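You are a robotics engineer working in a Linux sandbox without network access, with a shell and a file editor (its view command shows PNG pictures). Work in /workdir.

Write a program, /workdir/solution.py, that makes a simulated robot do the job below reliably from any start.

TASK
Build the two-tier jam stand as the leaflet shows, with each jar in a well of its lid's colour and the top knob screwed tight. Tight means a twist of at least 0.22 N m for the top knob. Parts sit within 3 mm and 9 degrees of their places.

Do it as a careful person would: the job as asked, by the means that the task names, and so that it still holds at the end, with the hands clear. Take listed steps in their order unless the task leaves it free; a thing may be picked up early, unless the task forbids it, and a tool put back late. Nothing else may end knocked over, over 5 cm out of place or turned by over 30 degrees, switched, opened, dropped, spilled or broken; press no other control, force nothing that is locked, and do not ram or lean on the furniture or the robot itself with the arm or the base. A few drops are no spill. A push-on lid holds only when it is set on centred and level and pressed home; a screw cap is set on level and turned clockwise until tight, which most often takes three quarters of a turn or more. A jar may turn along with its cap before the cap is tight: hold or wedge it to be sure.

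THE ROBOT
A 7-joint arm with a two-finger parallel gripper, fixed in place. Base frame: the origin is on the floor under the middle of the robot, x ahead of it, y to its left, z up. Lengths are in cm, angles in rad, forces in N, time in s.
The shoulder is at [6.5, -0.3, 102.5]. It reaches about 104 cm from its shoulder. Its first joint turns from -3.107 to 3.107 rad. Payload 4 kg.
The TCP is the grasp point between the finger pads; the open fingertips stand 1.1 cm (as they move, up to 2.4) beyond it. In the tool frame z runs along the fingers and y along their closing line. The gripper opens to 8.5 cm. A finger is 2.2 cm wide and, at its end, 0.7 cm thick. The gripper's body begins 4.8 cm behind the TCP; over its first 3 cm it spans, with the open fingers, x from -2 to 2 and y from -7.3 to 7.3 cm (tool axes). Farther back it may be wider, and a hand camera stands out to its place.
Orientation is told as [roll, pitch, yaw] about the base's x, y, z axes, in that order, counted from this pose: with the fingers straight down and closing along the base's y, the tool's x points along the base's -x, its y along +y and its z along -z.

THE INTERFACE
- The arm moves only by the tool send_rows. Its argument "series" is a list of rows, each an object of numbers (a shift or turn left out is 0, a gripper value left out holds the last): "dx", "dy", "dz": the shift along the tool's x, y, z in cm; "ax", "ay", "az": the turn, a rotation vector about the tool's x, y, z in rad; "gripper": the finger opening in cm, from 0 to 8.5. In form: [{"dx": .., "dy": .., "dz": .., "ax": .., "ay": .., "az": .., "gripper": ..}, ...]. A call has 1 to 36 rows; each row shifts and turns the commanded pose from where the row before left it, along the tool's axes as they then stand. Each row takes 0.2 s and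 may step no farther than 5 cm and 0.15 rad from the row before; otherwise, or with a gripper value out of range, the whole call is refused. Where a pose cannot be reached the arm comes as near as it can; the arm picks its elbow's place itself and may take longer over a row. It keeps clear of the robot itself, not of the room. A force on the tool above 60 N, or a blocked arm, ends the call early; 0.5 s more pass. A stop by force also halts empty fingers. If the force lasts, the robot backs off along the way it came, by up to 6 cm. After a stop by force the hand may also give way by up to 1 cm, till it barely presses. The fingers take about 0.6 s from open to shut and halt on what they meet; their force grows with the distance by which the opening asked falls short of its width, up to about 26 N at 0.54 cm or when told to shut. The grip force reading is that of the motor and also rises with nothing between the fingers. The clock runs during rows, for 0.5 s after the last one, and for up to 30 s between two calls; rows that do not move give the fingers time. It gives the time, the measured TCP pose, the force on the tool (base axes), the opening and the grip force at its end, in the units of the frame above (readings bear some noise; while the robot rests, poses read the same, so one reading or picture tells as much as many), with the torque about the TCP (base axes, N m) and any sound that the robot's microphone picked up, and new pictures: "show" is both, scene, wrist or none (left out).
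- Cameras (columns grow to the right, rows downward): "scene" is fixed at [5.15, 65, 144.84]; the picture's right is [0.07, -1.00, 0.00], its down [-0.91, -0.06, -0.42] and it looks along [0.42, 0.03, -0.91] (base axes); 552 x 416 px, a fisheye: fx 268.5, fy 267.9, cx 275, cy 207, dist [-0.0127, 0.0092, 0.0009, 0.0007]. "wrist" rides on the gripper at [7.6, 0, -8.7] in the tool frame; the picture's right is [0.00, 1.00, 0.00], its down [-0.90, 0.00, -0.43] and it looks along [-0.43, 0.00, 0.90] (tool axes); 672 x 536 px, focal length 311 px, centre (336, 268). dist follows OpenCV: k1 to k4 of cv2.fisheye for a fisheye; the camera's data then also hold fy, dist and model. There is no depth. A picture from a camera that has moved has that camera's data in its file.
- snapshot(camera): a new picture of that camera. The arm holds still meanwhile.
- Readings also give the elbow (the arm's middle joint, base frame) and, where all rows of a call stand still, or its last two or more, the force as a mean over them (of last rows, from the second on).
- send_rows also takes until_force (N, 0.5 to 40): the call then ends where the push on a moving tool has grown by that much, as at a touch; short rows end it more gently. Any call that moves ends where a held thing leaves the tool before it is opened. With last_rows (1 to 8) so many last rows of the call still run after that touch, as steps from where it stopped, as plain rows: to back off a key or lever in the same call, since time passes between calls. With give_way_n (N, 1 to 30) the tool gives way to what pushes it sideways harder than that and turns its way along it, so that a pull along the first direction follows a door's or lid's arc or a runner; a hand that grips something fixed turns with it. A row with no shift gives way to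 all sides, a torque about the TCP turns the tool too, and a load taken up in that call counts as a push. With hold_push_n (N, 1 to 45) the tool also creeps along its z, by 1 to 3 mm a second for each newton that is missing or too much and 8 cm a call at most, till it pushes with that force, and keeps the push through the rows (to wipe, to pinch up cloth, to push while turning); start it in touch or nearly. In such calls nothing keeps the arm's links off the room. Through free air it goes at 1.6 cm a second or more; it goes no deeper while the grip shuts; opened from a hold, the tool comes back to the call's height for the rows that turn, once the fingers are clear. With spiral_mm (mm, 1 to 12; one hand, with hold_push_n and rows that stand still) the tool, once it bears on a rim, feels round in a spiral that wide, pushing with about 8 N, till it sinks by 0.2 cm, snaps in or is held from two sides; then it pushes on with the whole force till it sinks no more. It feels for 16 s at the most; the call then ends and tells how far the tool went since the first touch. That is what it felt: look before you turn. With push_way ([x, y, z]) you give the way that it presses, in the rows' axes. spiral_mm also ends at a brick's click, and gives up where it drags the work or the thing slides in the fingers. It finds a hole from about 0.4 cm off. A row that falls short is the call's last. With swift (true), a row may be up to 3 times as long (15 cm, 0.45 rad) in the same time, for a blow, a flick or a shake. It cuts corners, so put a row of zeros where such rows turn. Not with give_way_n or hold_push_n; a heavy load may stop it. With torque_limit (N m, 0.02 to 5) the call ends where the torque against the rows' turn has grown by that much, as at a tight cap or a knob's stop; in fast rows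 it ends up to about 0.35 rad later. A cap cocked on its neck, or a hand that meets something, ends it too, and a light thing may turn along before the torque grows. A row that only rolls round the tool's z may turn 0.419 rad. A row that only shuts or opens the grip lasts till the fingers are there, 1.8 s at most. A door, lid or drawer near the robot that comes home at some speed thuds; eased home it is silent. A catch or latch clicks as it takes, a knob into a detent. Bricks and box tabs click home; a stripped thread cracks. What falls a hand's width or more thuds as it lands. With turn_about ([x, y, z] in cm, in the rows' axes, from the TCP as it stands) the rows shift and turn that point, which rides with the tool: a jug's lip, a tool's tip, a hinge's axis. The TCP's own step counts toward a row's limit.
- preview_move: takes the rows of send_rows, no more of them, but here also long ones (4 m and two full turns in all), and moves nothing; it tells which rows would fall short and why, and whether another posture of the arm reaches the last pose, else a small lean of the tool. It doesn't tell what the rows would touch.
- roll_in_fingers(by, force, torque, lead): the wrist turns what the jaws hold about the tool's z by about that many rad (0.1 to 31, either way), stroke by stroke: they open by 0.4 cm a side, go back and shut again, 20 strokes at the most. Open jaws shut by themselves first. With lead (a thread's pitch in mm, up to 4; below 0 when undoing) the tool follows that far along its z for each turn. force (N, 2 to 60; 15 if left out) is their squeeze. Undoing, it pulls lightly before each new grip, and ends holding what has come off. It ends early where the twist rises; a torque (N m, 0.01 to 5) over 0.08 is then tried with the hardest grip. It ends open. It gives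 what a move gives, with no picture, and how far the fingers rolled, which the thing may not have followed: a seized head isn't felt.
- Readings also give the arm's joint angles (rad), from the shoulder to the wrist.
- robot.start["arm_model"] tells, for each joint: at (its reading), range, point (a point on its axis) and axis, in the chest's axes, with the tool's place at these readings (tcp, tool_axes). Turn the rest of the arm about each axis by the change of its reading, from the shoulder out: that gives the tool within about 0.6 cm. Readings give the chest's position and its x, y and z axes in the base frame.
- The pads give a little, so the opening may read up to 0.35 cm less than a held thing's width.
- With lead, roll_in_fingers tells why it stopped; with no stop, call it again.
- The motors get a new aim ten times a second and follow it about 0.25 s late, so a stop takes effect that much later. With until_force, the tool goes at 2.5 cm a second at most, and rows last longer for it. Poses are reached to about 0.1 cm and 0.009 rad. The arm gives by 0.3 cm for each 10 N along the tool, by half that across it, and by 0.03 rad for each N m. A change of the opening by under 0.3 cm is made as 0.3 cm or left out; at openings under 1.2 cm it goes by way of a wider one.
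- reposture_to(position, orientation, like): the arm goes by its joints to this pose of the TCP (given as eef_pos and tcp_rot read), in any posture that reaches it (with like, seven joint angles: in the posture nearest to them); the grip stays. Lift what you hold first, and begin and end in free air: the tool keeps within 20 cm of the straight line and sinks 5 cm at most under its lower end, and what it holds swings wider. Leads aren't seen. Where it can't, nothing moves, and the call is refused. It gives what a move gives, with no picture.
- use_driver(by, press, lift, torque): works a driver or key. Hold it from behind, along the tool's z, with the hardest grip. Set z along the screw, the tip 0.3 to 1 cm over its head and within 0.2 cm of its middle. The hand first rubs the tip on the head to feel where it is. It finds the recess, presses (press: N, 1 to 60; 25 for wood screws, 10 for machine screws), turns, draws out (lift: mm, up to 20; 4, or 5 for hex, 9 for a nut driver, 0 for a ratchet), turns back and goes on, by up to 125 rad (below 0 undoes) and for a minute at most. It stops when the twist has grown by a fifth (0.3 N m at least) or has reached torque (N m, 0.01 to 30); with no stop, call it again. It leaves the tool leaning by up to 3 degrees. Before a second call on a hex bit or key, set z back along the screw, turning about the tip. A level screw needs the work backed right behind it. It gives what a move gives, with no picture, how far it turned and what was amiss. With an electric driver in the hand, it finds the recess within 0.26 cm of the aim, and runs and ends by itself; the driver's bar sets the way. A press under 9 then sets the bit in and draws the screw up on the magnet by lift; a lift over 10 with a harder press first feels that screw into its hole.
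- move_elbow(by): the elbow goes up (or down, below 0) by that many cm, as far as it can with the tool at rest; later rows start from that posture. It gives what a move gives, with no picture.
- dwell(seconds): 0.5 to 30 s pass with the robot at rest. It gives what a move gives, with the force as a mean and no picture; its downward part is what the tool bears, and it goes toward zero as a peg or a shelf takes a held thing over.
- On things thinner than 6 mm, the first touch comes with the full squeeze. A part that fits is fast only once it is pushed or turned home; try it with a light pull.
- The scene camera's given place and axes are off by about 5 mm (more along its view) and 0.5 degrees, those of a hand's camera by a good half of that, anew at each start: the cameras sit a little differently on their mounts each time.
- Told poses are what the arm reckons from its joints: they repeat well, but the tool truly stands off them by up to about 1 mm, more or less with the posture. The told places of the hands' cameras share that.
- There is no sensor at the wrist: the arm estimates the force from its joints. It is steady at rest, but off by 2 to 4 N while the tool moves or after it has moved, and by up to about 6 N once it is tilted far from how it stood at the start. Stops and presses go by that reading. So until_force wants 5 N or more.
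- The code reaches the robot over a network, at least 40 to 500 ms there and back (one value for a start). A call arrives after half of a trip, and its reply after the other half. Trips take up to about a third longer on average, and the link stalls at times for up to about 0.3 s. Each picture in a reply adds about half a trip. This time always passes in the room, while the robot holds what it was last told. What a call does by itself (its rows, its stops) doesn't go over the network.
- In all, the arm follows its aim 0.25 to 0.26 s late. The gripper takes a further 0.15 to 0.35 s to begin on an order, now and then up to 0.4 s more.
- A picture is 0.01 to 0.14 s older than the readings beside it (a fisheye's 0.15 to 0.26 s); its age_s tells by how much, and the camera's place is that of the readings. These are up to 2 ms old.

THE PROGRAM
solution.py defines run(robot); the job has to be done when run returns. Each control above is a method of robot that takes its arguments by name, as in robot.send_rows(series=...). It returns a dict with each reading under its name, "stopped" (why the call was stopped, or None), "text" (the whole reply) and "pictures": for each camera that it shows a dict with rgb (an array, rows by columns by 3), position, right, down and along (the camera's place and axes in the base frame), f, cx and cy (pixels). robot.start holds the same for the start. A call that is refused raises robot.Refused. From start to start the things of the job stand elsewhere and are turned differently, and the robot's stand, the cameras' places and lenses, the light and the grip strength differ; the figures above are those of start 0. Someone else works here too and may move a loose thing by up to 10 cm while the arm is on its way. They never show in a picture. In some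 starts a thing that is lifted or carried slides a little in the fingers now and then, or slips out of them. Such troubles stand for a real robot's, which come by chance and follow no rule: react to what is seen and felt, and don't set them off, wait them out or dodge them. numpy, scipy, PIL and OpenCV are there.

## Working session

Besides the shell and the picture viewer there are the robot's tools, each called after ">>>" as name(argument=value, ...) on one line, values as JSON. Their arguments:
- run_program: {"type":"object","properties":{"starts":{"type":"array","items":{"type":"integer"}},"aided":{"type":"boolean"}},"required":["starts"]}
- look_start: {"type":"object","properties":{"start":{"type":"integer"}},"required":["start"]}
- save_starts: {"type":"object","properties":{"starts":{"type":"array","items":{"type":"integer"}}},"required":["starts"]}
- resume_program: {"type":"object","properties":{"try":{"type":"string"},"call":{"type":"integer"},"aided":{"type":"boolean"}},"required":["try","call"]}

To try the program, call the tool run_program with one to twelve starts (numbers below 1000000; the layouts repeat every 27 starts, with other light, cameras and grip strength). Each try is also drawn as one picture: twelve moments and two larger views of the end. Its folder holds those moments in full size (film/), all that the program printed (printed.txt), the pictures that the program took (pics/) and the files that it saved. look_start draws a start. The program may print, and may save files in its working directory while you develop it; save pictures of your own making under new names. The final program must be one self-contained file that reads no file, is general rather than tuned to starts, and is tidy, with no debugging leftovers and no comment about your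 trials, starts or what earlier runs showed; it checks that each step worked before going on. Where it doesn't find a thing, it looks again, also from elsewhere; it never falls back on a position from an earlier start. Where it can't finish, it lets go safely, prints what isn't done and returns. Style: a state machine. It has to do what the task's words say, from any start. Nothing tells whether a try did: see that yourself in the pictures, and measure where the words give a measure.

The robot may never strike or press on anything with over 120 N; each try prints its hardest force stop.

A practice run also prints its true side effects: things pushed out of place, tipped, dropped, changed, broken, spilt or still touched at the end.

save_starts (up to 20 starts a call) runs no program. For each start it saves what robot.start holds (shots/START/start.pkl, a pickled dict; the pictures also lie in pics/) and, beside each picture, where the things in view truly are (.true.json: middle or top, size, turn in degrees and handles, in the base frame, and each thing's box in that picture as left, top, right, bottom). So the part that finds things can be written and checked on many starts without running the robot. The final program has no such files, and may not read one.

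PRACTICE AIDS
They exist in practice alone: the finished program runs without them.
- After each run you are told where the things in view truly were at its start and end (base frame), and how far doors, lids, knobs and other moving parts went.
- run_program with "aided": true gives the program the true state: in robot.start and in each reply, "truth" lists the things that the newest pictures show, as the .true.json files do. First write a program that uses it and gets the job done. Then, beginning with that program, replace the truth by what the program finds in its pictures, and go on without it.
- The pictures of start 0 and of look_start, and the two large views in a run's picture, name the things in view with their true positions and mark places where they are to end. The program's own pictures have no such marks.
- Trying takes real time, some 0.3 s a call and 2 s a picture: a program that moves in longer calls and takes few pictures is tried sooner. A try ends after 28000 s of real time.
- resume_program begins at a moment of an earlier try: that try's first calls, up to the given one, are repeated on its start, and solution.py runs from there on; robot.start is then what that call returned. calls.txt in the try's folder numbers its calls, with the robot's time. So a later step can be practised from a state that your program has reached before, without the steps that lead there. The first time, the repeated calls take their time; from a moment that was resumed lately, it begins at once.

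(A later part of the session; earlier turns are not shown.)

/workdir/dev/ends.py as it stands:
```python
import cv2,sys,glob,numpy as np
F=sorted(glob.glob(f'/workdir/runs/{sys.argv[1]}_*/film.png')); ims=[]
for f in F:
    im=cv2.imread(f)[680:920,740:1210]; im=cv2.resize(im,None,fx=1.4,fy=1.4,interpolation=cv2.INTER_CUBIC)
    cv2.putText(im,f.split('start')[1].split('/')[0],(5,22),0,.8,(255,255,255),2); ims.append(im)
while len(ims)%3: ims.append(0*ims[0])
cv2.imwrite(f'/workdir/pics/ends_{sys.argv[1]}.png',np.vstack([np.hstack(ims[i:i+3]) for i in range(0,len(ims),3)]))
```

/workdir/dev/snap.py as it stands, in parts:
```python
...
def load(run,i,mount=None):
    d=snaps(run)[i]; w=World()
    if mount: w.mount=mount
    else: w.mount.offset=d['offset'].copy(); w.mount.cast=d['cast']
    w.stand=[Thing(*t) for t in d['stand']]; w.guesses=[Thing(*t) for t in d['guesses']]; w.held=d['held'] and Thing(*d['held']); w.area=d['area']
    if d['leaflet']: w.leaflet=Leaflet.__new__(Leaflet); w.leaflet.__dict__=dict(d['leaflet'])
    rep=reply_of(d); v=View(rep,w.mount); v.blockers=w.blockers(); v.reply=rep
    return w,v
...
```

View /workdir/pics/m39b.png

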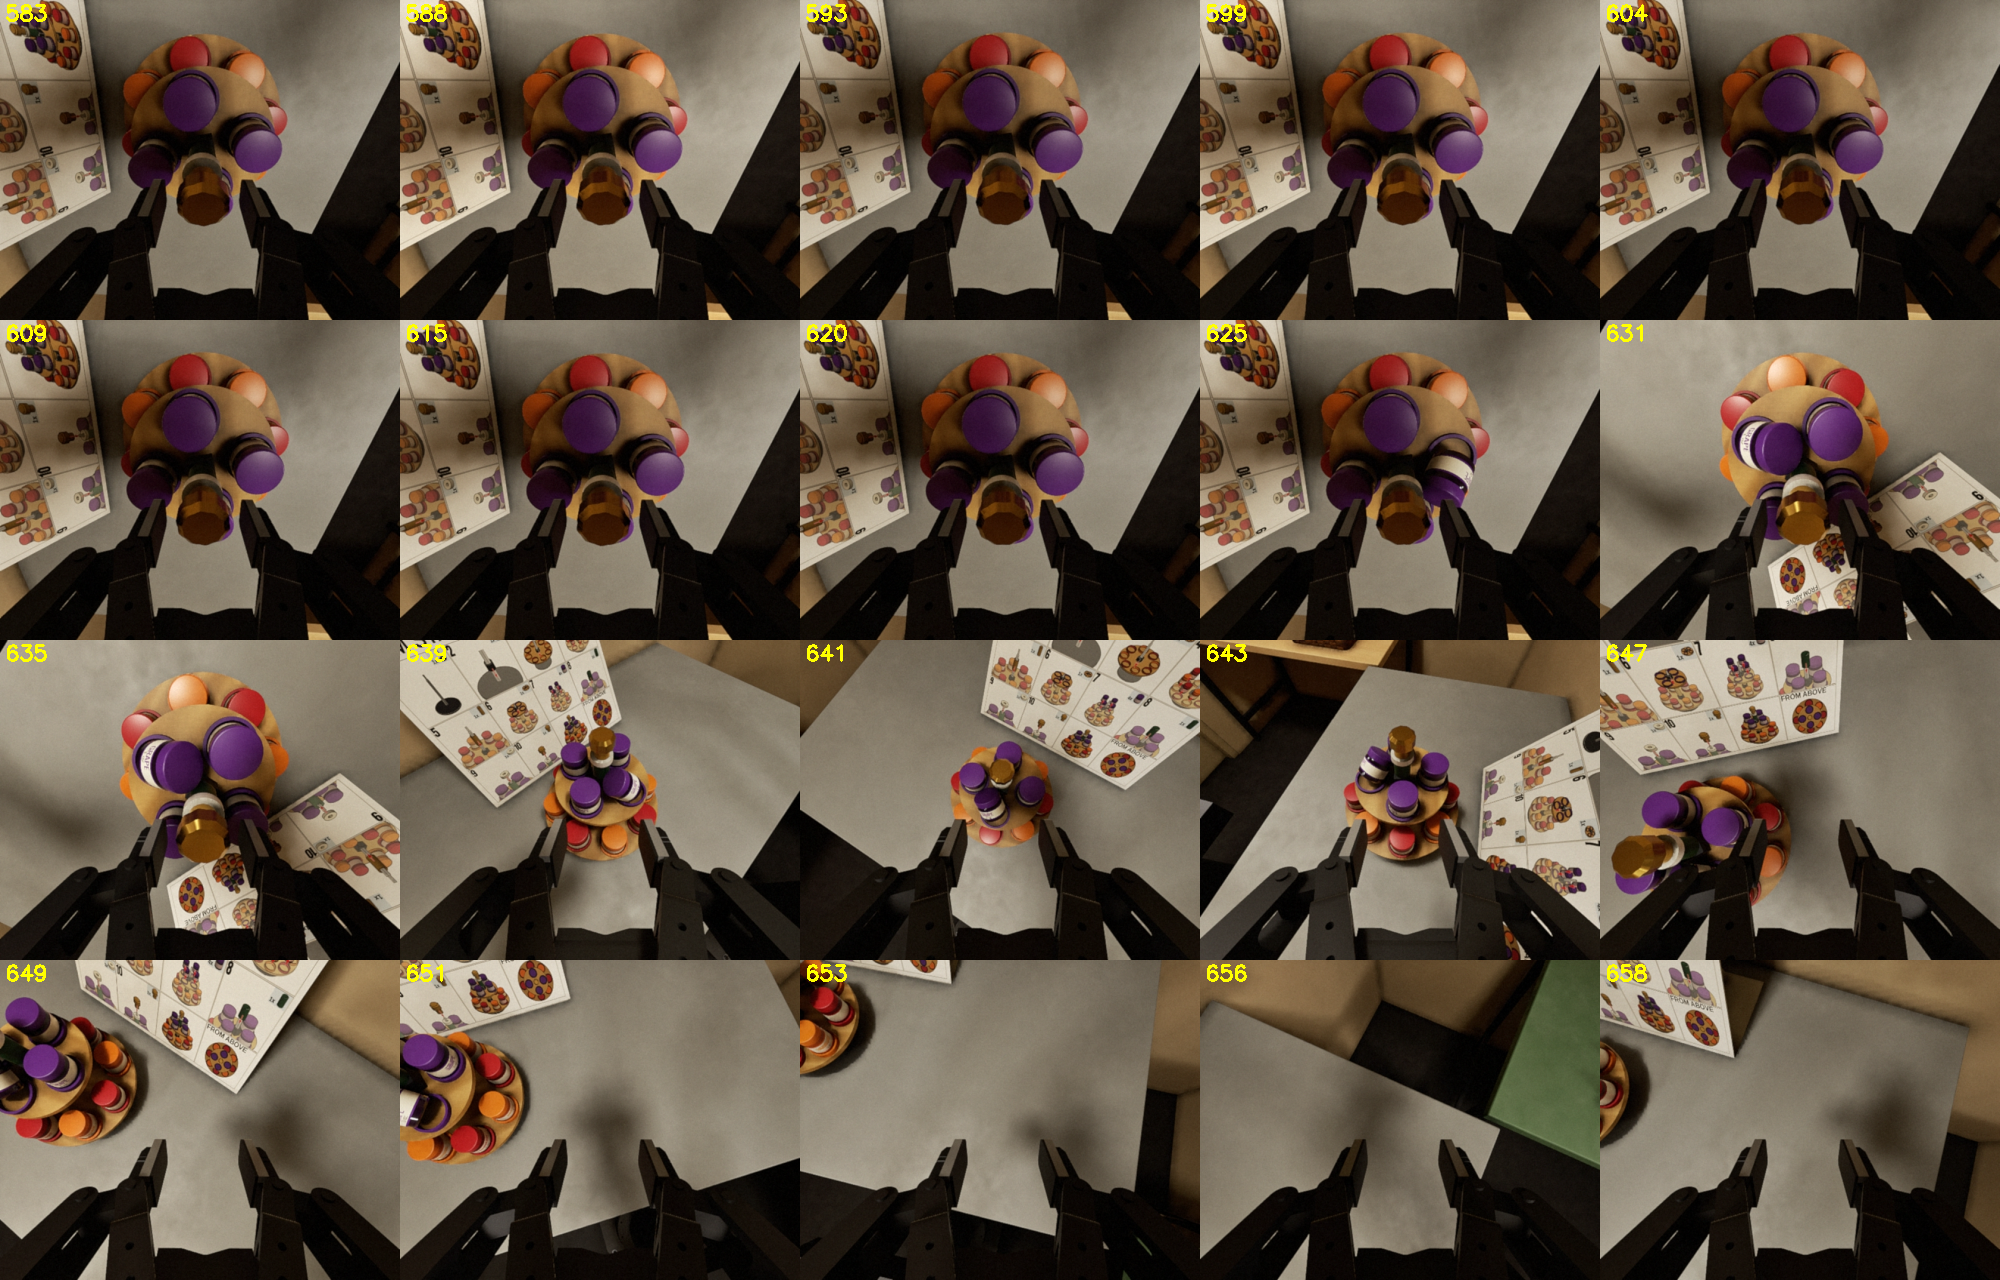

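```bash
cd /workdir && for i in 577 583 588 593 599 604 609 615 620 625 631 635; do echo -n "$i "; cat runs/035_start39/pics/${i}_wrist.json | cut -c1-150; echo; done; cat src/a_base.py | sed -n 1,180p
```

```text
577 {"position": [60.26, 23.28, 105.2], "right": [-0.9961, -0.0879, -0.0007], "down": [-0.0796, 0.8988, 0.4311], "along": [-0.0374, 0.4295, -0.9023], "f":

583 {"position": [60.26, 23.29, 105.93], "right": [-0.996, -0.0896, -0.0015], "down": [-0.0815, 0.9001, 0.4279], "along": [-0.0369, 0.4264, -0.9038], "f":

588 {"position": [60.28, 23.31, 105.85], "right": [-0.996, -0.0887, 0.0006], "down": [-0.0799, 0.9001, 0.4283], "along": [-0.0385, 0.4266, -0.9036], "f": 

593 {"position": [60.29, 23.29, 105.76], "right": [-0.996, -0.0893, -0.0012], "down": [-0.0811, 0.8983, 0.432], "along": [-0.0375, 0.4303, -0.9019], "f": 

599 {"position": [60.3, 23.25, 105.71], "right": [-0.9958, -0.0915, -0.0018], "down": [-0.0832, 0.8978, 0.4325], "along": [-0.038, 0.4308, -0.9017], "f": 

604 {"position": [60.28, 23.3, 105.65], "right": [-0.9959, -0.0905, 0.0001], "down": [-0.0818, 0.8997, 0.4288], "along": [-0.0389, 0.4271, -0.9034], "f": 

609 {"position": [60.26, 23.28, 105.51], "right": [-0.996, -0.0892, -0.0025], "down": [-0.0816, 0.8982, 0.432], "along": [-0.0362, 0.4304, -0.9019], "f": 

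615 {"position": [60.26, 23.22, 105.46], "right": [-0.9957, -0.0926, -0.0029], "down": [-0.0848, 0.8988, 0.4302], "along": [-0.0373, 0.4286, -0.9028], "f"

620 {"position": [60.33, 23.28, 105.41], "right": [-0.9956, -0.0937, 0.0008], "down": [-0.0843, 0.8991, 0.4294], "along": [-0.0409, 0.4275, -0.9031], "f":

625 {"position": [60.28, 23.26, 105.38], "right": [-0.9959, -0.0907, -0.002], "down": [-0.0827, 0.8981, 0.432], "along": [-0.0374, 0.4304, -0.9019], "f": 

631 {"position": [53.85, 35.78, 105.34], "right": [0.6606, 0.7507, 0.0024], "down": [0.6774, -0.5974, 0.4292], "along": [0.3236, -0.2819, -0.9032], "f": 3

635 {"position": [53.89, 35.68, 105.41], "right": [0.6531, 0.7573, -0.0002], "down": [0.6843, -0.59, 0.4285], "along": [0.3244, -0.2799, -0.9036], "f": 31

"""Builds the two-tier jam stand of the leaflet.

The hand camera finds the parts by colour, locates them by fitting their outlines and
calibrates itself on them. A planner picks hand poses that are in reach and clear of
the other things. A state machine works through the leaflet's steps and checks each.
Lengths are in cm, angles in rad, all in the robot's base frame unless said otherwise.
"""
from collections import Counter, namedtuple
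from enum import Enum
from itertools import islice

import cv2
import numpy as np
from scipy.spatial.transform import Rotation

UP = np.array([0.0, 0.0, 1.0])
TABLE = 74.0
HIGH = 106.0  # a hand at this height is above everything on the table


# ---------------------------------------------------------------- geometry

def wrap(angle, period=2 * np.pi):
    return (angle + period / 2) % period - period / 2


def unit(v):
    return v / max(np.linalg.norm(v), 1e-9)


def ramp(x, low, high):
    """0 at low, 1 at high."""
    return np.clip((x - low) / (high - low), 0, 1)


def way(angle):
    """The level unit vector at this angle, or one for each of an array of angles."""
    return np.stack([np.cos(angle), np.sin(angle), np.zeros_like(angle)], -1)


def circle(count):
    return way((np.arange(count) + 0.5) * 2 * np.pi / max(count, 1))


def apart(a, b):
    """The level distance between points."""
    a, b = np.asarray(a), np.asarray(b)
    return np.hypot(a[..., 0] - b[..., 0], a[..., 1] - b[..., 1])


def bearing(a, b):
    """The direction in which b lies from a."""
    a, b = np.asarray(a), np.asarray(b)
    return np.arctan2(b[..., 1] - a[..., 1], b[..., 0] - a[..., 0])


def at_height(point, z):
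    return np.array([point[0], point[1], z], float)


def combinations(*lists):
    """All ways to take one value from each list, as rows."""
    return np.stack(np.meshgrid(*lists, indexing="ij"), -1).reshape(-1, len(lists)).astype(float)


def separation(*gaps):
    """The signed distance that results from gaps along directions at right angles."""
    outside = np.sqrt(sum(np.maximum(gap, 0) ** 2 for gap in gaps))
    widest = gaps[0]
    for gap in gaps[1:]:
        widest = np.maximum(widest, gap)
    return outside + np.minimum(widest, 0)


def rot(vector):
    return Rotation.from_rotvec(vector).as_matrix()


def rotvec(matrix):
    return Rotation.from_matrix(matrix).as_rotvec()


def spin(axis, angle):
    """Rotations about a coordinate axis (0, 1 or 2), for one angle or an array of them."""
    angle = np.asarray(angle, float)
    i, j = (axis + 1) % 3, (axis + 2) % 3
    m = np.zeros(angle.shape + (3, 3))
    m[..., axis, axis] = 1
    m[..., i, i] = m[..., j, j] = np.cos(angle)
    m[..., j, i] = np.sin(angle)
    m[..., i, j] = -np.sin(angle)
    return m


# ---------------------------------------------------------------- the robot's build

# A pose of the hand is [x, y, z, heading, tilt]: the camera is on the heading's side of the
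# hand, and the fingers are swung that way from straight down by the tilt.

SHOULDER = np.array([6.0, 0.0, 102.47])
MAST = np.array([-7.7, 13.0])
UPPER_ARM, FOREARM, WRIST_TO_TCP = 42.1, 31.43, 30.95
JOINT_LIMITS = np.array([3.05, 2.2, 3.05, 2.53, 3.05, 2.04, 3.05])
FINGERS_DOWN = np.diag([-1.0, 1.0, -1.0])
OPEN, PAD = 8.5, 1.1  # the widest opening, and half the width of a finger


def azimuth(point):
    return bearing(SHOULDER, point)


def radius(point):
    return apart(point, SHOULDER)


def attitude(heading, tilt):
    """The tool's axes at this heading and tilt."""
    return spin(2, heading) @ spin(1, -np.asarray(tilt)) @ np.diag([1.0, -1.0, -1.0])


def axes_at(poses):
    return attitude(poses[..., 3], poses[..., 4])


def raised(poses, height):
    return poses + np.multiply.outer(height, [0, 0, 1, 0, 0])


def at_pose(pose, z):
    return raised(pose, z - pose[2])


def ring_pose(angle, distance, z, tilt):
    """The pose at this azimuth and distance from the shoulder that heads outward."""
    return np.array([*at_height(SHOULDER + distance * way(angle), z), angle, tilt])


def arc(start, end):
    """A route from one pose to another that leads round the shoulder."""
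    count = int(abs(azimuth(end) - azimuth(start)) / 0.5) + 2
    route = np.linspace(start, end, count)
    angles, distances = np.linspace(*[(azimuth(pose), radius(pose)) for pose in (start, end)], count).T
    route[:, :2] = (SHOULDER + distances[:, None] * way(angles))[:, :2]
    return route


def tool_pose(reply):
    turn = Rotation.from_euler("xyz", reply["tcp_rot"]).as_matrix()
    return np.array(reply["eef_pos"], float), turn @ FINGERS_DOWN


def fingertip(opening):
    """How far the fingertips stand beyond the TCP."""
    return np.sqrt(5.7 ** 2 - (opening / 2 - 0.65) ** 2) - 3.3


def hand_hulls(opening):
    """Convex pieces of the hand that its camera sees, as corner points in the tool frame."""
    gap, tip = opening / 2, fingertip(opening)
    knuckle = combinations((-1.9, 1.9), (gap + 0.1, gap + 3.1), (tip - 4.7,))
    pad = np.vstack([combinations((-PAD, PAD), (gap, gap + 0.85), (tip,)),
                     combinations((-PAD, PAD), (gap, gap + 1.4), (tip - 1.9, tip - 3.8))])
    joint = np.vstack([combinations((-1.4, 1.4), (gap + 0.1, gap + 1.9), (tip - 3.5,)), knuckle])
    links = np.vstack([knuckle, combinations((-1.9, 1.9), (0.7, 7.3), (-7.0,))])
    right = [pad, joint, links]
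    return right + [h * [1, -1, 1] for h in right] + [combinations((-2, 2), (-3.5, 3.5), (-4.8, -7.0))]


def hand_boxes(opening):
    """One half of the hand, from the fingertip to the wrist, as ranges along the tool's axes."""
    gap, tip = opening / 2, fingertip(opening)
    return np.array([[(-PAD, PAD), (gap, gap + 0.9), (tip - 1.0, tip)],
                     [(-PAD, PAD), (gap, gap + 1.35), (tip - 3.8, tip - 1.0)],
                     [(-1.95, 1.95), (gap, gap + 3.1), (-4.8, tip - 3.8)],
                     [(-2.0, 2.0), (-1.0, 6.4 + 0.22 * gap), (-10.4, -4.8)],
                     [(-5.5, 0.0), (-1.0, 2.0), (-12.4, -8.7)],
                     [(0.0, 10.2), (-1.0, 1.5), (-12.5, -8.4)],
                     [(-3.75, 3.75), (-1.0, 3.75), (-15.0, -10.4)],
                     [(-4.5, 8.6), (-1.0, 4.6), (-17.5, -14.3)],
                     [(-4.5, 4.5), (-1.0, 4.5), (-WRIST_TO_TCP, -17.5)]])
```

```bash
cd /workdir && cat src/f_arm.py; sed -n 1,120p src/b_parts.py; python - <<'E'
import cv2,numpy as np
ims=[]
for i in (615,620,625):
    im=cv2.imread(f'runs/035_start39/pics/{i:03d}_wrist.png')[40:420,180:520]
    im=cv2.resize(im,None,fx=1.9,fy=1.9,interpolation=cv2.INTER_CUBIC)
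    im=(255*(im/255.)**0.7).astype(np.uint8)
    cv2.putText(im,str(i),(5,20),0,0.7,(0,255,255),2)
    ims.append(im)
cv2.imwrite('pics/m39c.png',np.hstack(ims))
E
```

```text
# ---------------------------------------------------------------- moving the arm

class Halted(Exception):
    """A move did not go as it should: the hand met something, lost its load or found no way."""


class Arm:
    """Moves the hand through poses, and keeps track of the pose that the robot was last told."""
    MOST_ROWS = 36

    def __init__(self, robot):
        self.robot, self.reply = robot, robot.start
        self.point, self.axes = tool_pose(robot.start)
        self.doubt = 1.0

    @property
    def pose(self):
        facing = azimuth(self.point)
        heading = facing + wrap(np.arctan2(self.axes[0, 1], -self.axes[1, 1]) - facing)
        return np.array([*self.point, heading, np.arctan2(self.axes[2, 0], -self.axes[2, 2])])

    @property
    def joints(self):
        return np.array(self.reply["joint angles"], float)

    @property
    def width(self):
        return float(self.reply["grip_width"])

    def read(self, reply, astray=False):
        """Takes in a reply; after a move that ended astray, the measured pose counts for more."""
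        self.reply = reply
        point, axes = tool_pose(reply)
        turn = rotvec(axes @ self.axes.T)
        astray = astray or np.linalg.norm(point - self.point) > 0.4 or np.linalg.norm(turn) > 0.04
        share = 1.0 if astray else self.doubt
        self.point, self.axes = self.point + share * (point - self.point), rot(share * turn) @ self.axes
        self.doubt = 1.0 if astray else max(share / (1 + share), 0.2)

    def send(self, poses, **options):
        """Goes through these poses, one for each row, and gives the reason if it was stopped."""
        for first in range(0, len(poses), self.MOST_ROWS):
            rows, point, axes = [], self.point, self.axes
            for pose in poses[first:first + self.MOST_ROWS]:
                step = np.append((pose[:3] - point) @ axes, rotvec(axes.T @ axes_at(pose)))
                rows.append(dict(zip(("dx", "dy", "dz", "ax", "ay", "az"), step.tolist())))
                point, axes = pose[:3], axes_at(pose)
            reply = self.robot.send_rows(series=rows, **options)
            self.point, self.axes = point, axes
            self.read(reply, bool(reply["stopped"]))
            if reply["stopped"] or np.linalg.norm(self.point - point) > 1.5:
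                return reply["stopped"] or "a pose was out of reach"
        return None

    def follow(self, route, step=3.3):
        """Goes through free air along a route, easing into and out of each leg."""
        corners, legs = [self.pose, *route], []
        for a, b in zip(corners, corners[1:]):
            if span(a, b) > 0.02:
                shares = (1 - np.cos(np.linspace(0, np.pi, int(1.6 * span(a, b) / step) + 3))) / 2
                legs.extend(a + np.outer(shares[1:], b - a))
        stop = self.send(legs)
        if stop:
            raise Halted(stop)

    def feel_down(self, end, marks=(), force=8.0):
        """Goes down to a pose, slowly near the marked heights, and tells whether it touched something."""
        start, heights = self.pose, [self.point[2]]
        while heights[-1] > end[2]:
            slow = any(-0.5 < heights[-1] - mark < 0.7 for mark in (*marks, end[2]))
            heights.append(max(heights[-1] - (0.2 if slow else 0.5), end[2]))
        path = [end + (start - end) * ramp(z, end[2], start[2]) for z in heights[1:]]
        return bool(self.send(path, until_force=force))

    def grip(self, opening):
        """Opens or shuts the fingers and gives the opening that they reach."""
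        for _ in range(3):
            self.read(self.robot.send_rows(series=[{"gripper": float(opening)}]))
            if not opening or abs(self.width - opening) < 0.4:
                break
        return self.width

    def reposture(self, pose, joints):
        """Goes to a pose in the posture nearest to these joint angles, or else as the arm is."""
        angles = Rotation.from_matrix(axes_at(pose) @ FINGERS_DOWN).as_euler("xyz")
        try:
            reply = self.robot.reposture_to(position=pose[:3].tolist(), orientation=angles.tolist(),
                                            like=joints.tolist())
        except self.robot.Refused:
            return self.follow(arc(self.pose, pose))
        self.point, self.axes = pose[:3].copy(), axes_at(pose)
        self.read(reply, bool(reply["stopped"]))
        if reply["stopped"]:
            raise Halted(reply["stopped"])

    def picture(self):
        self.reply = self.robot.send_rows(series=[{}], show="wrist")
        return self.reply


# ---------------------------------------------------------------- the parts

RED, ORANGE, PURPLE = "red jar", "orange jar", "purple jar"
FOOT, LARGE, SMALL = "foot", "large tier", "small tier"
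BLACK, BRASS, GREEN = "black sleeve", "brass sleeve", "green sleeve"
WASHER, KNOB = "washer", "top knob"
JARS, TIERS, SLEEVES = (RED, ORANGE, PURPLE), (LARGE, SMALL), (BLACK, BRASS, GREEN)
STACK = (BLACK, LARGE, BRASS, SMALL, GREEN, WASHER, KNOB)  # on the post, from the bottom up

# radius and height
SIZE = {RED: (2.07, 4.2), ORANGE: (2.07, 4.2), PURPLE: (2.07, 4.2),
        FOOT: (7.2, 20.6), LARGE: (11.5, 2.8), SMALL: (7.8, 2.8),
        BLACK: (1.23, 2.0), BRASS: (1.23, 5.2), GREEN: (1.23, 3.4),
        WASHER: (1.62, 0.8), KNOB: (1.63, 3.6)}
COUNT = {kind: 4 if kind in JARS else 1 for kind in SIZE}

FOOT_RIM, FOOT_TOP, POST_TOP = 1.0, 2.0, 17.2  # heights on the foot; the stud stands on the post
PLATE, RING = 0.7, 1.3  # heights on a tier
LID, LABEL, KNOB_HEAD = 3.2, (0.89, 2.49), (1.8, 3.1)  # heights on a jar and on the knob
POST, HUB, HOLE = 0.49, 1.24, 0.54  # half widths of the square shapes
GLASS, JAR_BASE, KNOB_TOP, KNOB_STEM = 2.06, 1.98, 1.27, 1.08  # radii
STUD, STUD_TIP, SLEEVE_BORE, WASHER_BORE = 0.38, 0.28, 0.87, 0.5
WELL, WELL_RING = 2.25, 2.64  # radii of a well, inside and outside
TIER_PLAY = 0.035  # the angle by which a tier can tip on the post


def wells(kind):
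    """The middles of a part's wells in its own frame, each with the jar that it takes."""
    if kind == LARGE:
        return [(8.7 * way(k * np.pi / 4), (RED, ORANGE)[k % 2]) for k in range(8)]
    return [(5.0 * way(k * np.pi / 2), PURPLE) for k in range(4) if kind == SMALL]


def seat(kind):
    """The height at which a part sits on the post."""
    return TABLE + FOOT_TOP + sum(SIZE[below][1] for below in STACK[:STACK.index(kind)])


def line(a, b, count, weight):
    """Edge samples (point, tangent, weight) along a straight edge."""
    s = (np.arange(count)[:, None] + 0.5) / count
    return np.hstack([a + s * (b - a), np.tile(np.append(unit(b - a), weight), (count, 1))])


def round_edges(eye, r, z0, z1, count, middle=(0, 0, 0), bore=False, crease=0.5, low=0.4, sides=0, weight=1.0):
    """Edge samples of a cylinder or a bore that are seen from eye.

    crease weighs the near end's rim where it meets a visible wall, low the far end's rim.
    """
    out = circle(count)
    to_eye = (eye - middle) * [1, 1, 0]
    wall_seen = (out @ to_eye > r) != bore
    if eye[2] < (z0 + z1) / 2:
        z0, z1 = z1, z0
    cap_seen = abs(eye[2] - z0) > abs(z1 - z0)
    found = []
    for z, share in ((z1, np.where(wall_seen, crease if cap_seen else 1.0, float(cap_seen))),
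                     (z0, low * wall_seen)):
        found.append(np.column_stack([middle + r * out + z * UP, np.cross(UP, out), weight * share]))
    distance = np.linalg.norm(to_eye)
    if sides and distance > r + 0.15 * abs(eye[2] - z1):
        for sign in (-1, 1):
            side = middle + r * way(bearing(middle, eye) + sign * np.arccos(r / distance))
            found.append(line(side + z0 * UP, side + z1 * UP, sides, 1.0))
    found = np.vstack(found)
    return found[found[:, 6] > 0]


def wall_edge(eye, r, z, count, weight):
    """Edge samples of a line round a cylinder's wall, where it faces the eye well."""
    out = circle(count)
    out = out[out @ eye - r > 0.17 * abs(eye[2] - z)]
    return np.column_stack([r * out + z * UP, np.cross(UP, out), np.full(len(out), weight)])


def square_edges(eye, half, z0, z1, count, upright, crease=0.5):
    """Edge samples of the top rim and the upright edges of a square prism."""
    found = []
    for k in range(4):
        normal, onward = way(k * np.pi / 2), way((k + 1) * np.pi / 2)
        corner = half * (normal + onward)
        seen = eye @ normal > half, eye @ onward > half
        middle, end = half * normal + z1 * UP, 0.8 * half * onward
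        found.append(line(middle - end, middle + end, count, crease if seen[0] else 1.0))
        if upright and any(seen):
            found.append(line(corner + z0 * UP, corner + z1 * UP, count, upright * (crease if all(seen) else 1.0)))
    return np.vstack(found)


def passes(points, eye, solids):
    """Whether the lines from these points to an eye pass by upright cylinders (x, y, radius, bottom, top)."""
    free, ray = np.ones(points.shape[:-1], bool), eye - points + 1e-9
    for x, y, r, bottom, top in solids:
        enter, leave = np.sort([(z - points[..., 2]) / ray[..., 2] for z in (bottom, top)], 0)
        enter, leave = np.maximum(enter, 0), np.minimum(leave, 1)
        nearest = (((x, y) - points[..., :2]) * ray[..., :2]).sum(-1) / (ray[..., :2] ** 2).sum(-1)
        passing = points + ray * np.minimum(np.maximum(nearest, enter), leave)[..., None]
        free &= (enter > leave) | (apart(passing, (x, y)) > r)
    return free


def outline(kind, eye, upright):
    """Edge samples of a part as seen from eye, all in the part's own frame."""
    (r, height), body = SIZE[kind], []
    end_on = 1.0 if upright else ramp((abs(eye[2] - height / 2) - height / 2) / np.linalg.norm(eye), 0.15, 0.6)
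    low = 0.3 if upright else 1.0  # the rim on which a part stands lies in its shadow
    if kind in JARS:
        found = [round_edges(eye, r, LID, height - 0.05, 48, crease=0, low=0.15 if eye[2] > height else 1, sides=3)]
        found += [wall_edge(eye, GLASS, z, 48, 0.7) for z in LABEL]
        if not upright:
            body = [(0, 0, GLASS - 0.05, 0.3, height - 0.1)]
            found += [round_edges(eye, JAR_BASE, 0, LID, 48, crease=0, low=0.7),
                      round_edges(eye, GLASS, 0.4, 2.6, 0, sides=6)]
    elif kind in SLEEVES:
        found = [round_edges(eye, r, 0, height, 32, crease=end_on / 2, low=low, sides=int((1 + 3.4 * low) * height)),
                 round_edges(eye, SLEEVE_BORE, 0, height, 24, bore=True, crease=1, low=0, weight=end_on)]
    elif kind == WASHER:
        found = [round_edges(eye, r, 0, height, 40, crease=end_on, low=1 - upright),
```

View /workdir/pics/m39c.png

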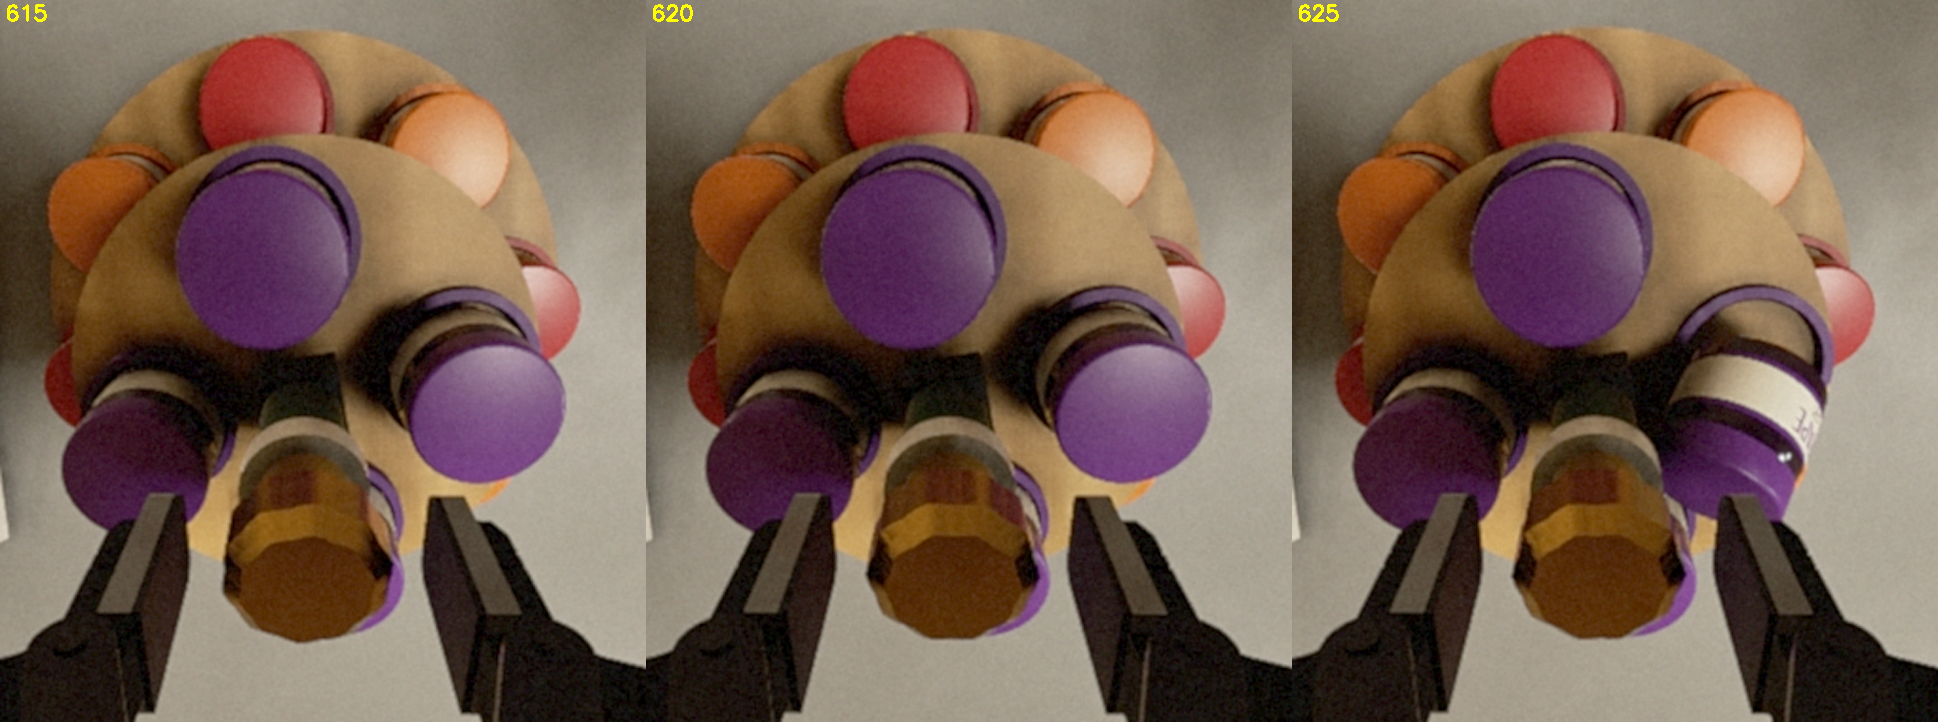

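```bash
cd /workdir && python dev/ends.py 035; for d in runs/035_*; do echo $d $(wc -l < $d/calls.txt) $(grep -c roll $d/calls.txt) $(tail -1 $d/calls.txt); cat $d/printed.txt; done; cat /tmp/off.py 2>/dev/null | head -30
```

```text
runs/035_start135 591 11 591 1627.1 s send_rows
CARRY: stopped in row 14: the held thing left the tool; the commanded pose is now the measured one
The red jar has slipped out of the fingers.
CARRY: stopped in row 21: the held thing left the tool; the commanded pose is now the measured one
The top knob has slipped out of the fingers.
The stand is built, with each jar in its well and the knob tight.
runs/035_start136 530 11 530 1351.8 s send_rows
The stand is built, with each jar in its well and the knob tight.
runs/035_start138 578 12 578 1602.8 s send_rows
The stand is built, with each jar in its well and the knob tight.
runs/035_start140 683 12 683 1851.9 s send_rows
CARRY: stopped in row 4: the held thing left the tool; the commanded pose is now the measured one
The large tier has slipped out of the fingers.
CARRY: stopped in row 7: the held thing left the tool; the commanded pose is now the measured one
The orange jar has slipped out of the fingers.
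CARRY: stopped in row 26: the held thing left the tool; the commanded pose is now the measured one
The red jar has slipped out of the fingers.
The stand is built, with each jar in its well and the knob tight.
runs/035_start141 609 11 609 1702.4 s send_rows
CARRY: stopped in row 11: the held thing left the tool; the commanded pose is now the measured one
The black sleeve has slipped out of the fingers.
The stand is built, with each jar in its well and the knob tight.
runs/035_start143 575 11 575 1610.5 s send_rows
The stand is built, with each jar in its well and the knob tight.
runs/035_start144 554 11 554 1415.8 s send_rows
CARRY: stopped in row 17: the held thing left the tool; the commanded pose is now the measured one
The black sleeve has slipped out of the fingers.
The stand is built, with each jar in its well and the knob tight.
runs/035_start146 844 12 844 2032.7 s send_rows
The stand is built, with each jar in its well and the knob tight.
runs/035_start155 578 14 578 1526.6 s send_rows
The stand is built, with each jar in its well and the knob tight.
runs/035_start158 595 13 595 1483.0 s send_rows
The stand is built, with each jar in its well and the knob tight.
runs/035_start161 556 12 556 1474.0 s send_rows
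The stand is built, with each jar in its well and the knob tight.
runs/035_start39 758 12 758 2224.3 s send_rows
SEARCH: there is no free route
SEARCH: there is no free route
Not done: not on the stand: 1 x purple jar
import numpy as np
# large(x,y,yaw) | small | red | orange | purple
D='''110|62.2 25.5 114|62.1 25.5 -64|58.6 33.4 70.1 29.0 54.3 21.9 65.7 17.5|54.1 28.5 59.0 17.4 70.3 22.5 65.2 33.6|64.3 21.0 59.9 29.9 66.5 27.7 57.7 23.2
112|37.2 53.5 -30|37.2 53.5 -31|32.7 46.0 44.7 49.0 41.5 61.0 29.6 57.8|39.4 45.1 45.6 55.6 34.9 61.8 28.8 51.3|39.7 57.8 34.6 49.2 32.9 56.0 41.4 50.9
115|50.3 43.8 -121|50.3 43.8 148|45.9 36.4 54.7 51.2 57.8 39.2 42.8 48.2|52.4 35.3 58.7 45.8 48.3 52.3 42.0 41.6|53.0 48.0 47.7 39.6 54.5 41.1 46.2 46.5
122|42.7 51.1 -50|42.7 51.1 40|48.3 44.5 49.4 56.6 36.1 45.6|51.4 50.4 42.0 42.5|46.4 54.3 39.5 54.9 45.9 47.3 38.8 47.9
123|53.9 41.9 142|53.9 41.9 -127|48.6 35.1 60.8 36.6 59.2 48.8 47.1 47.2|55.0 33.3 52.8 50.5 62.6 42.9 45.4 40.7|57.8 38.9 51.0 38.0 49.9 44.9 56.9 45.9
124|35.1 45.9 -129|35.1 45.9 51|29.6 39.1 40.6 52.5 28.3 51.4 41.8 40.4|26.4 45.0 43.7 46.7 34.1 54.5 35.9 37.3|38.3 49.6 31.9 42.0 31.2 49.0 38.9 42.7
125|50.6 34.4 41|50.6 34.3 131|44.1 28.7 56.2 27.8 57.2 40.0 44.9 41.0|42.0 35.1 59.2 33.7 51.2 43.0 49.9 25.7|54.3 37.6 53.8 30.6 47.4 38.1 46.8 31.1
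126|53.9 32.9 -144|53.8 32.9 126|46.8 27.8 60.9 38.0 58.9 25.8 48.8 40.0|52.5 24.3 55.2 41.5 45.4 34.2 62.5 31.4|57.9 35.8 49.8 29.9 56.7 28.9 51.0 37.0
127|59.2 8.1 -174|59.1 8.1 7|50.5 7.3 67.8 9.1 60.0 -0.4|65.9 2.6 53.7 1.4 52.4 13.7|64.1 8.8 54.2 7.5 58.6 13.1 59.8 3.2
129|47.0 46.5 -3|46.9 46.5 -96|46.5 37.9 55.7 46.0 38.3 47.0 47.4 55.2|41.2 53.1 52.7 40.0 53.5 52.3 40.5 40.7|47.5 51.4 46.4 41.6 51.8 45.9 42.0 47.1
132|48.4 44.3 47|48.3 44.3 -132|42.0 50.2 54.6 38.3 54.2 50.6 42.5 37.9|57.0 44.6 39.7 44.0 48.6 35.7 48.0 53.0|44.6 47.6 51.6 47.9 45.0 40.6 52.0 41.0
133|29.9 39.5 27|29.9 39.4 28|22.1 35.5 37.7 43.4 26.0 47.2 33.8 31.7|27.2 31.3 32.6 47.7 21.7 42.2 38.2 36.7|27.6 43.8 25.4 37.1 34.3 41.7 32.2 35.0'''
for l in D.split('\n'):
    s,L,S,R,O,P=[np.array(x.split(),float) for x in l.split('|')]; out=[]
    for T,J,r,a in((L,R,8.7,0),(L,O,8.7,45),(S,P,5.0,0)):
        W=T[0]+1j*T[1]+r*np.exp(1j*np.radians(T[2]+a+90*np.arange(4)))
        out+=[abs(W-z).min() for z in J[::2]+1j*J[1::2]]
    print(int(s[0]),len(out),'jars, largest offset %.2f cm'%max(out))
```

View /workdir/pics/ends_035.png

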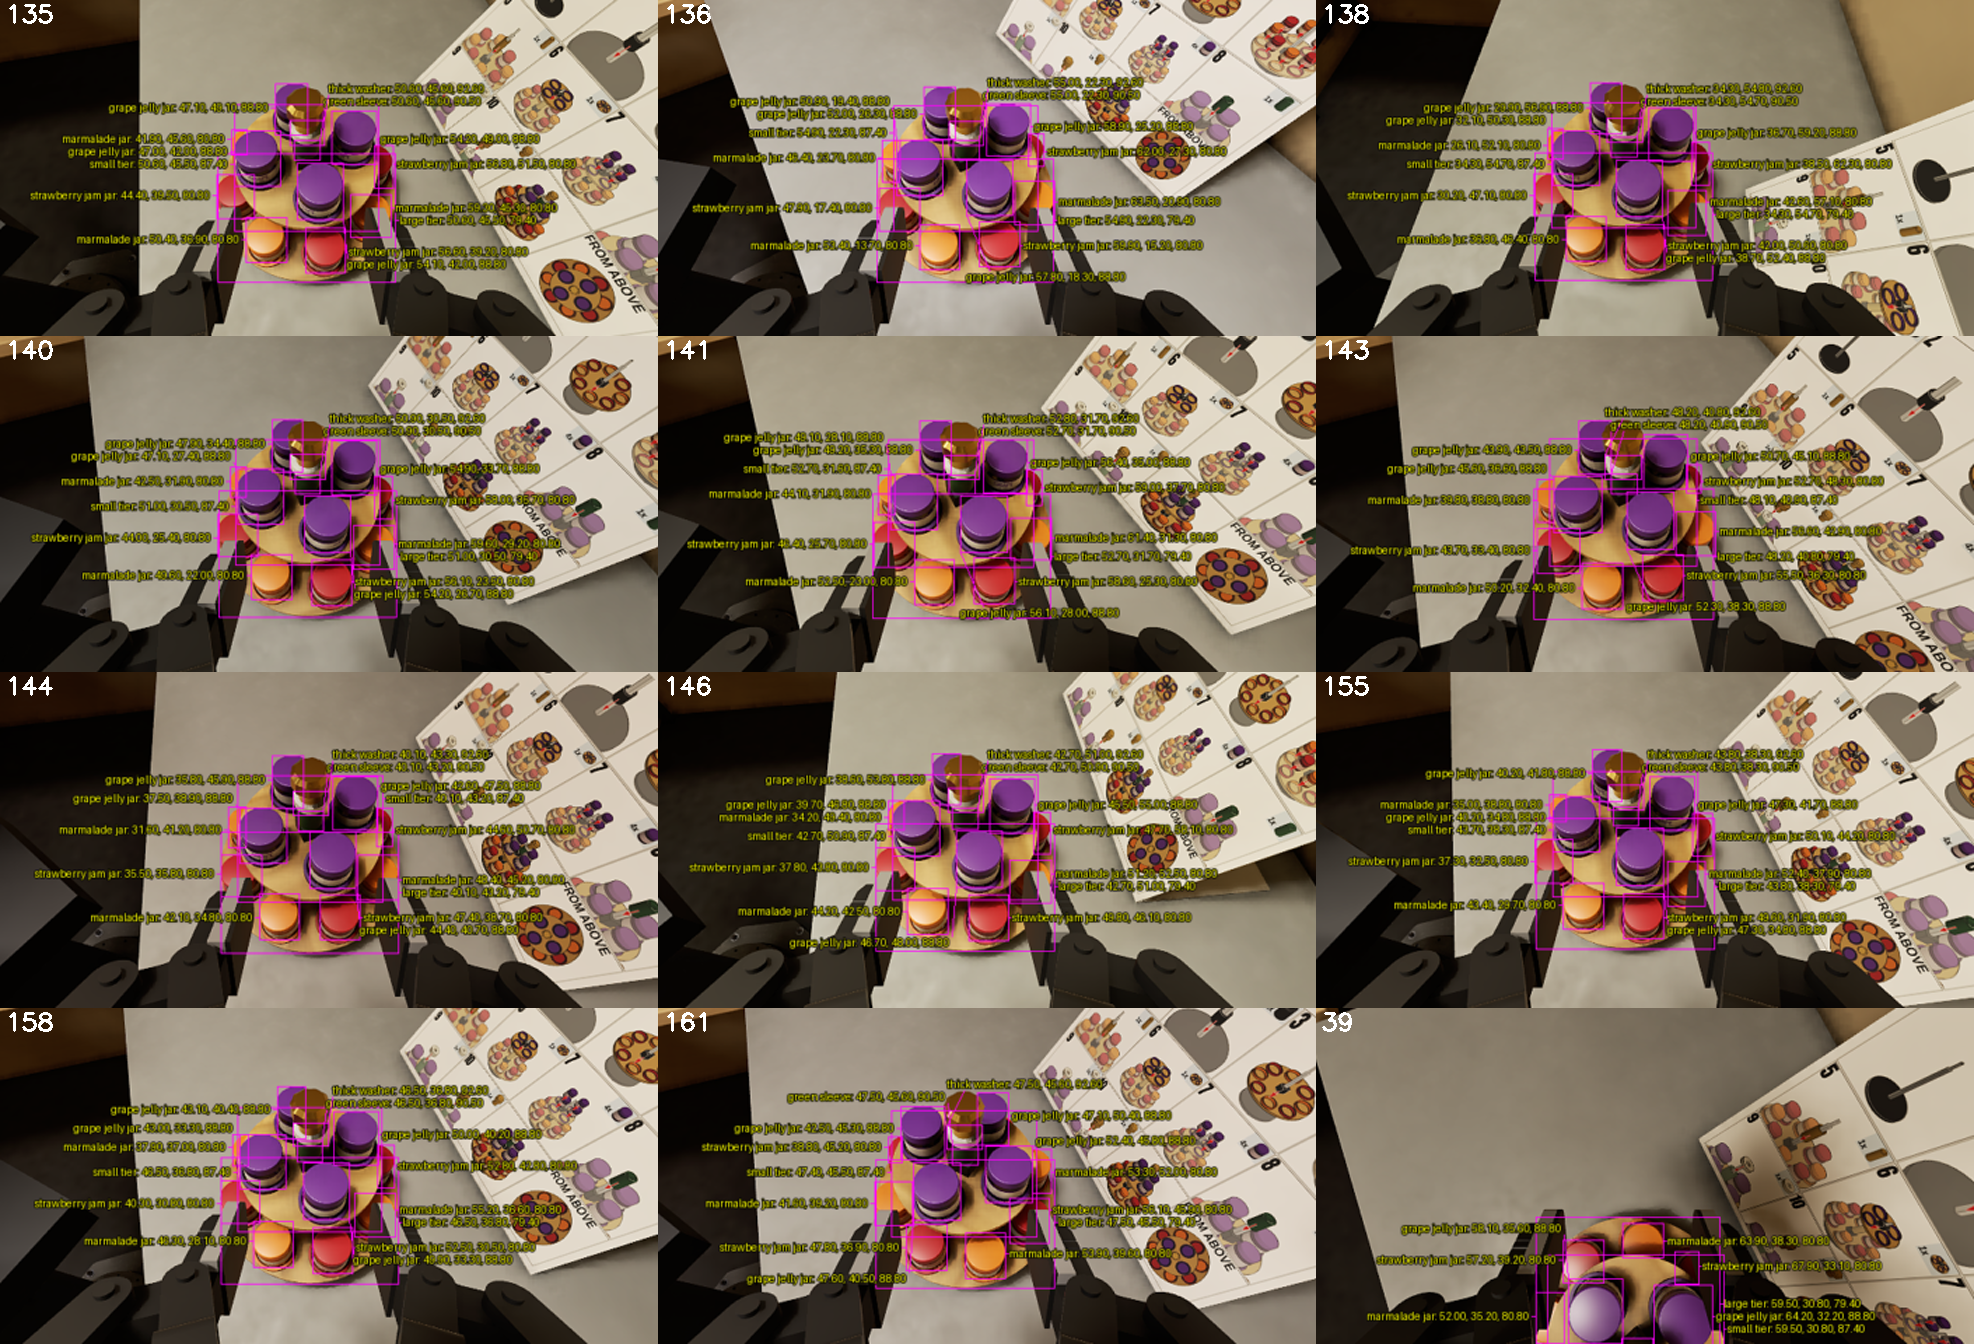

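View /workdir/runs/035_start146/film.png

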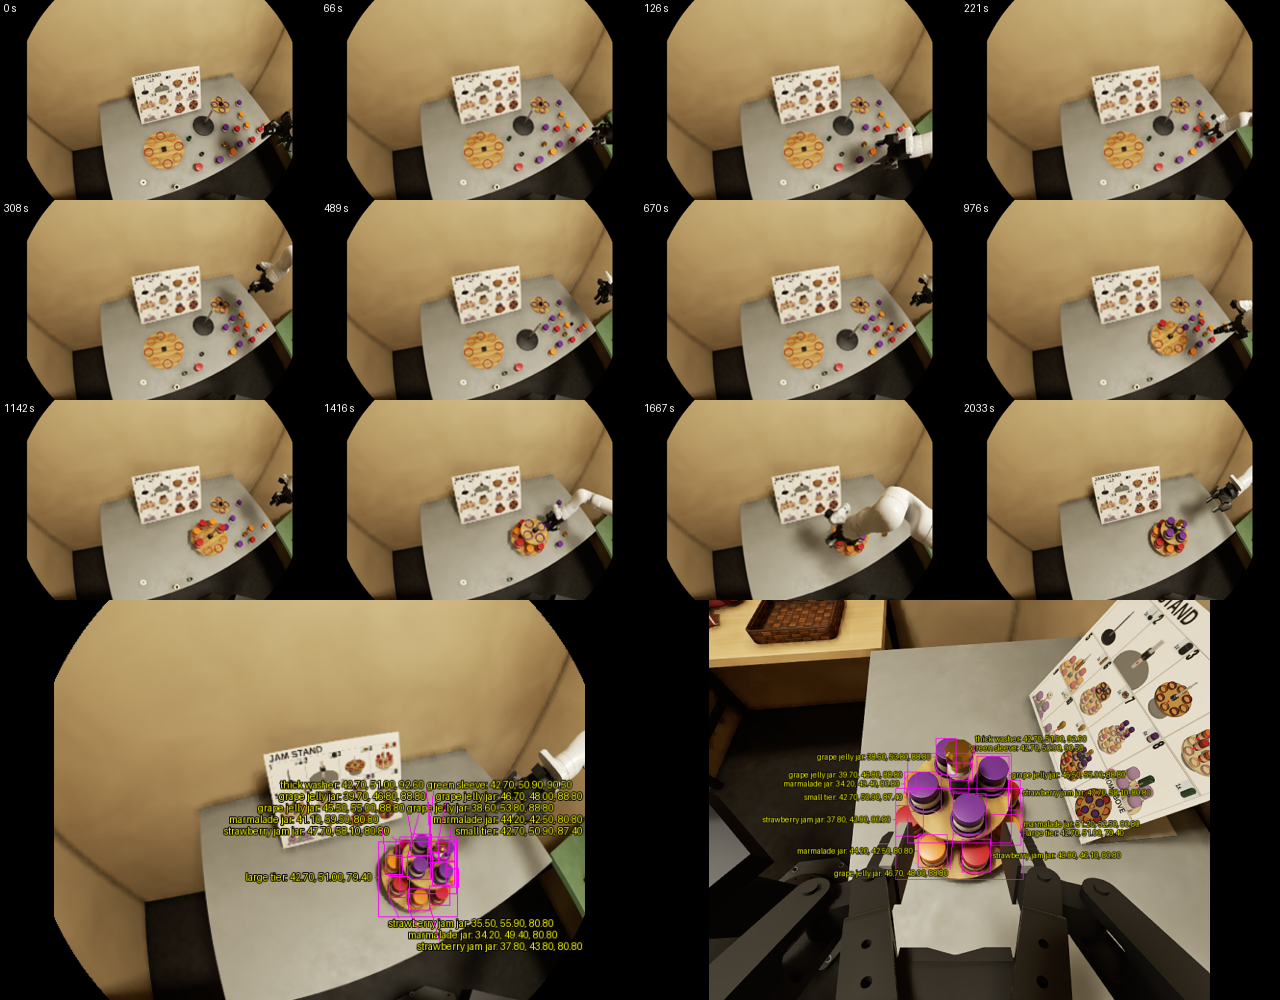

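```bash
cd /workdir && python - <<'E'
import cv2,numpy as np,glob,json,os
F=sorted(glob.glob('runs/035_start146/pics/*_wrist.png'))
F=[f for f in F if 30<int(os.path.basename(f)[:3])<440]
print(len(F))
ims=[]
for f in F:
    j=json.load(open(f[:-4]+'.json'))
    if j['position'][2]>105: continue
    im=cv2.imread(f)[60:480,110:560]
    im=cv2.resize(im,(196,183),interpolation=cv2.INTER_AREA)
    cv2.putText(im,os.path.basename(f)[:3],(5,16),0,0.55,(0,255,255),2)
    ims.append(im)
print(len(ims))
while len(ims)%10: ims.append(0*ims[0])
cv2.imwrite('pics/m146.png',np.vstack([np.hstack(ims[r:r+10]) for r in range(0,len(ims),10)]))
E
```

```text
84
50
```

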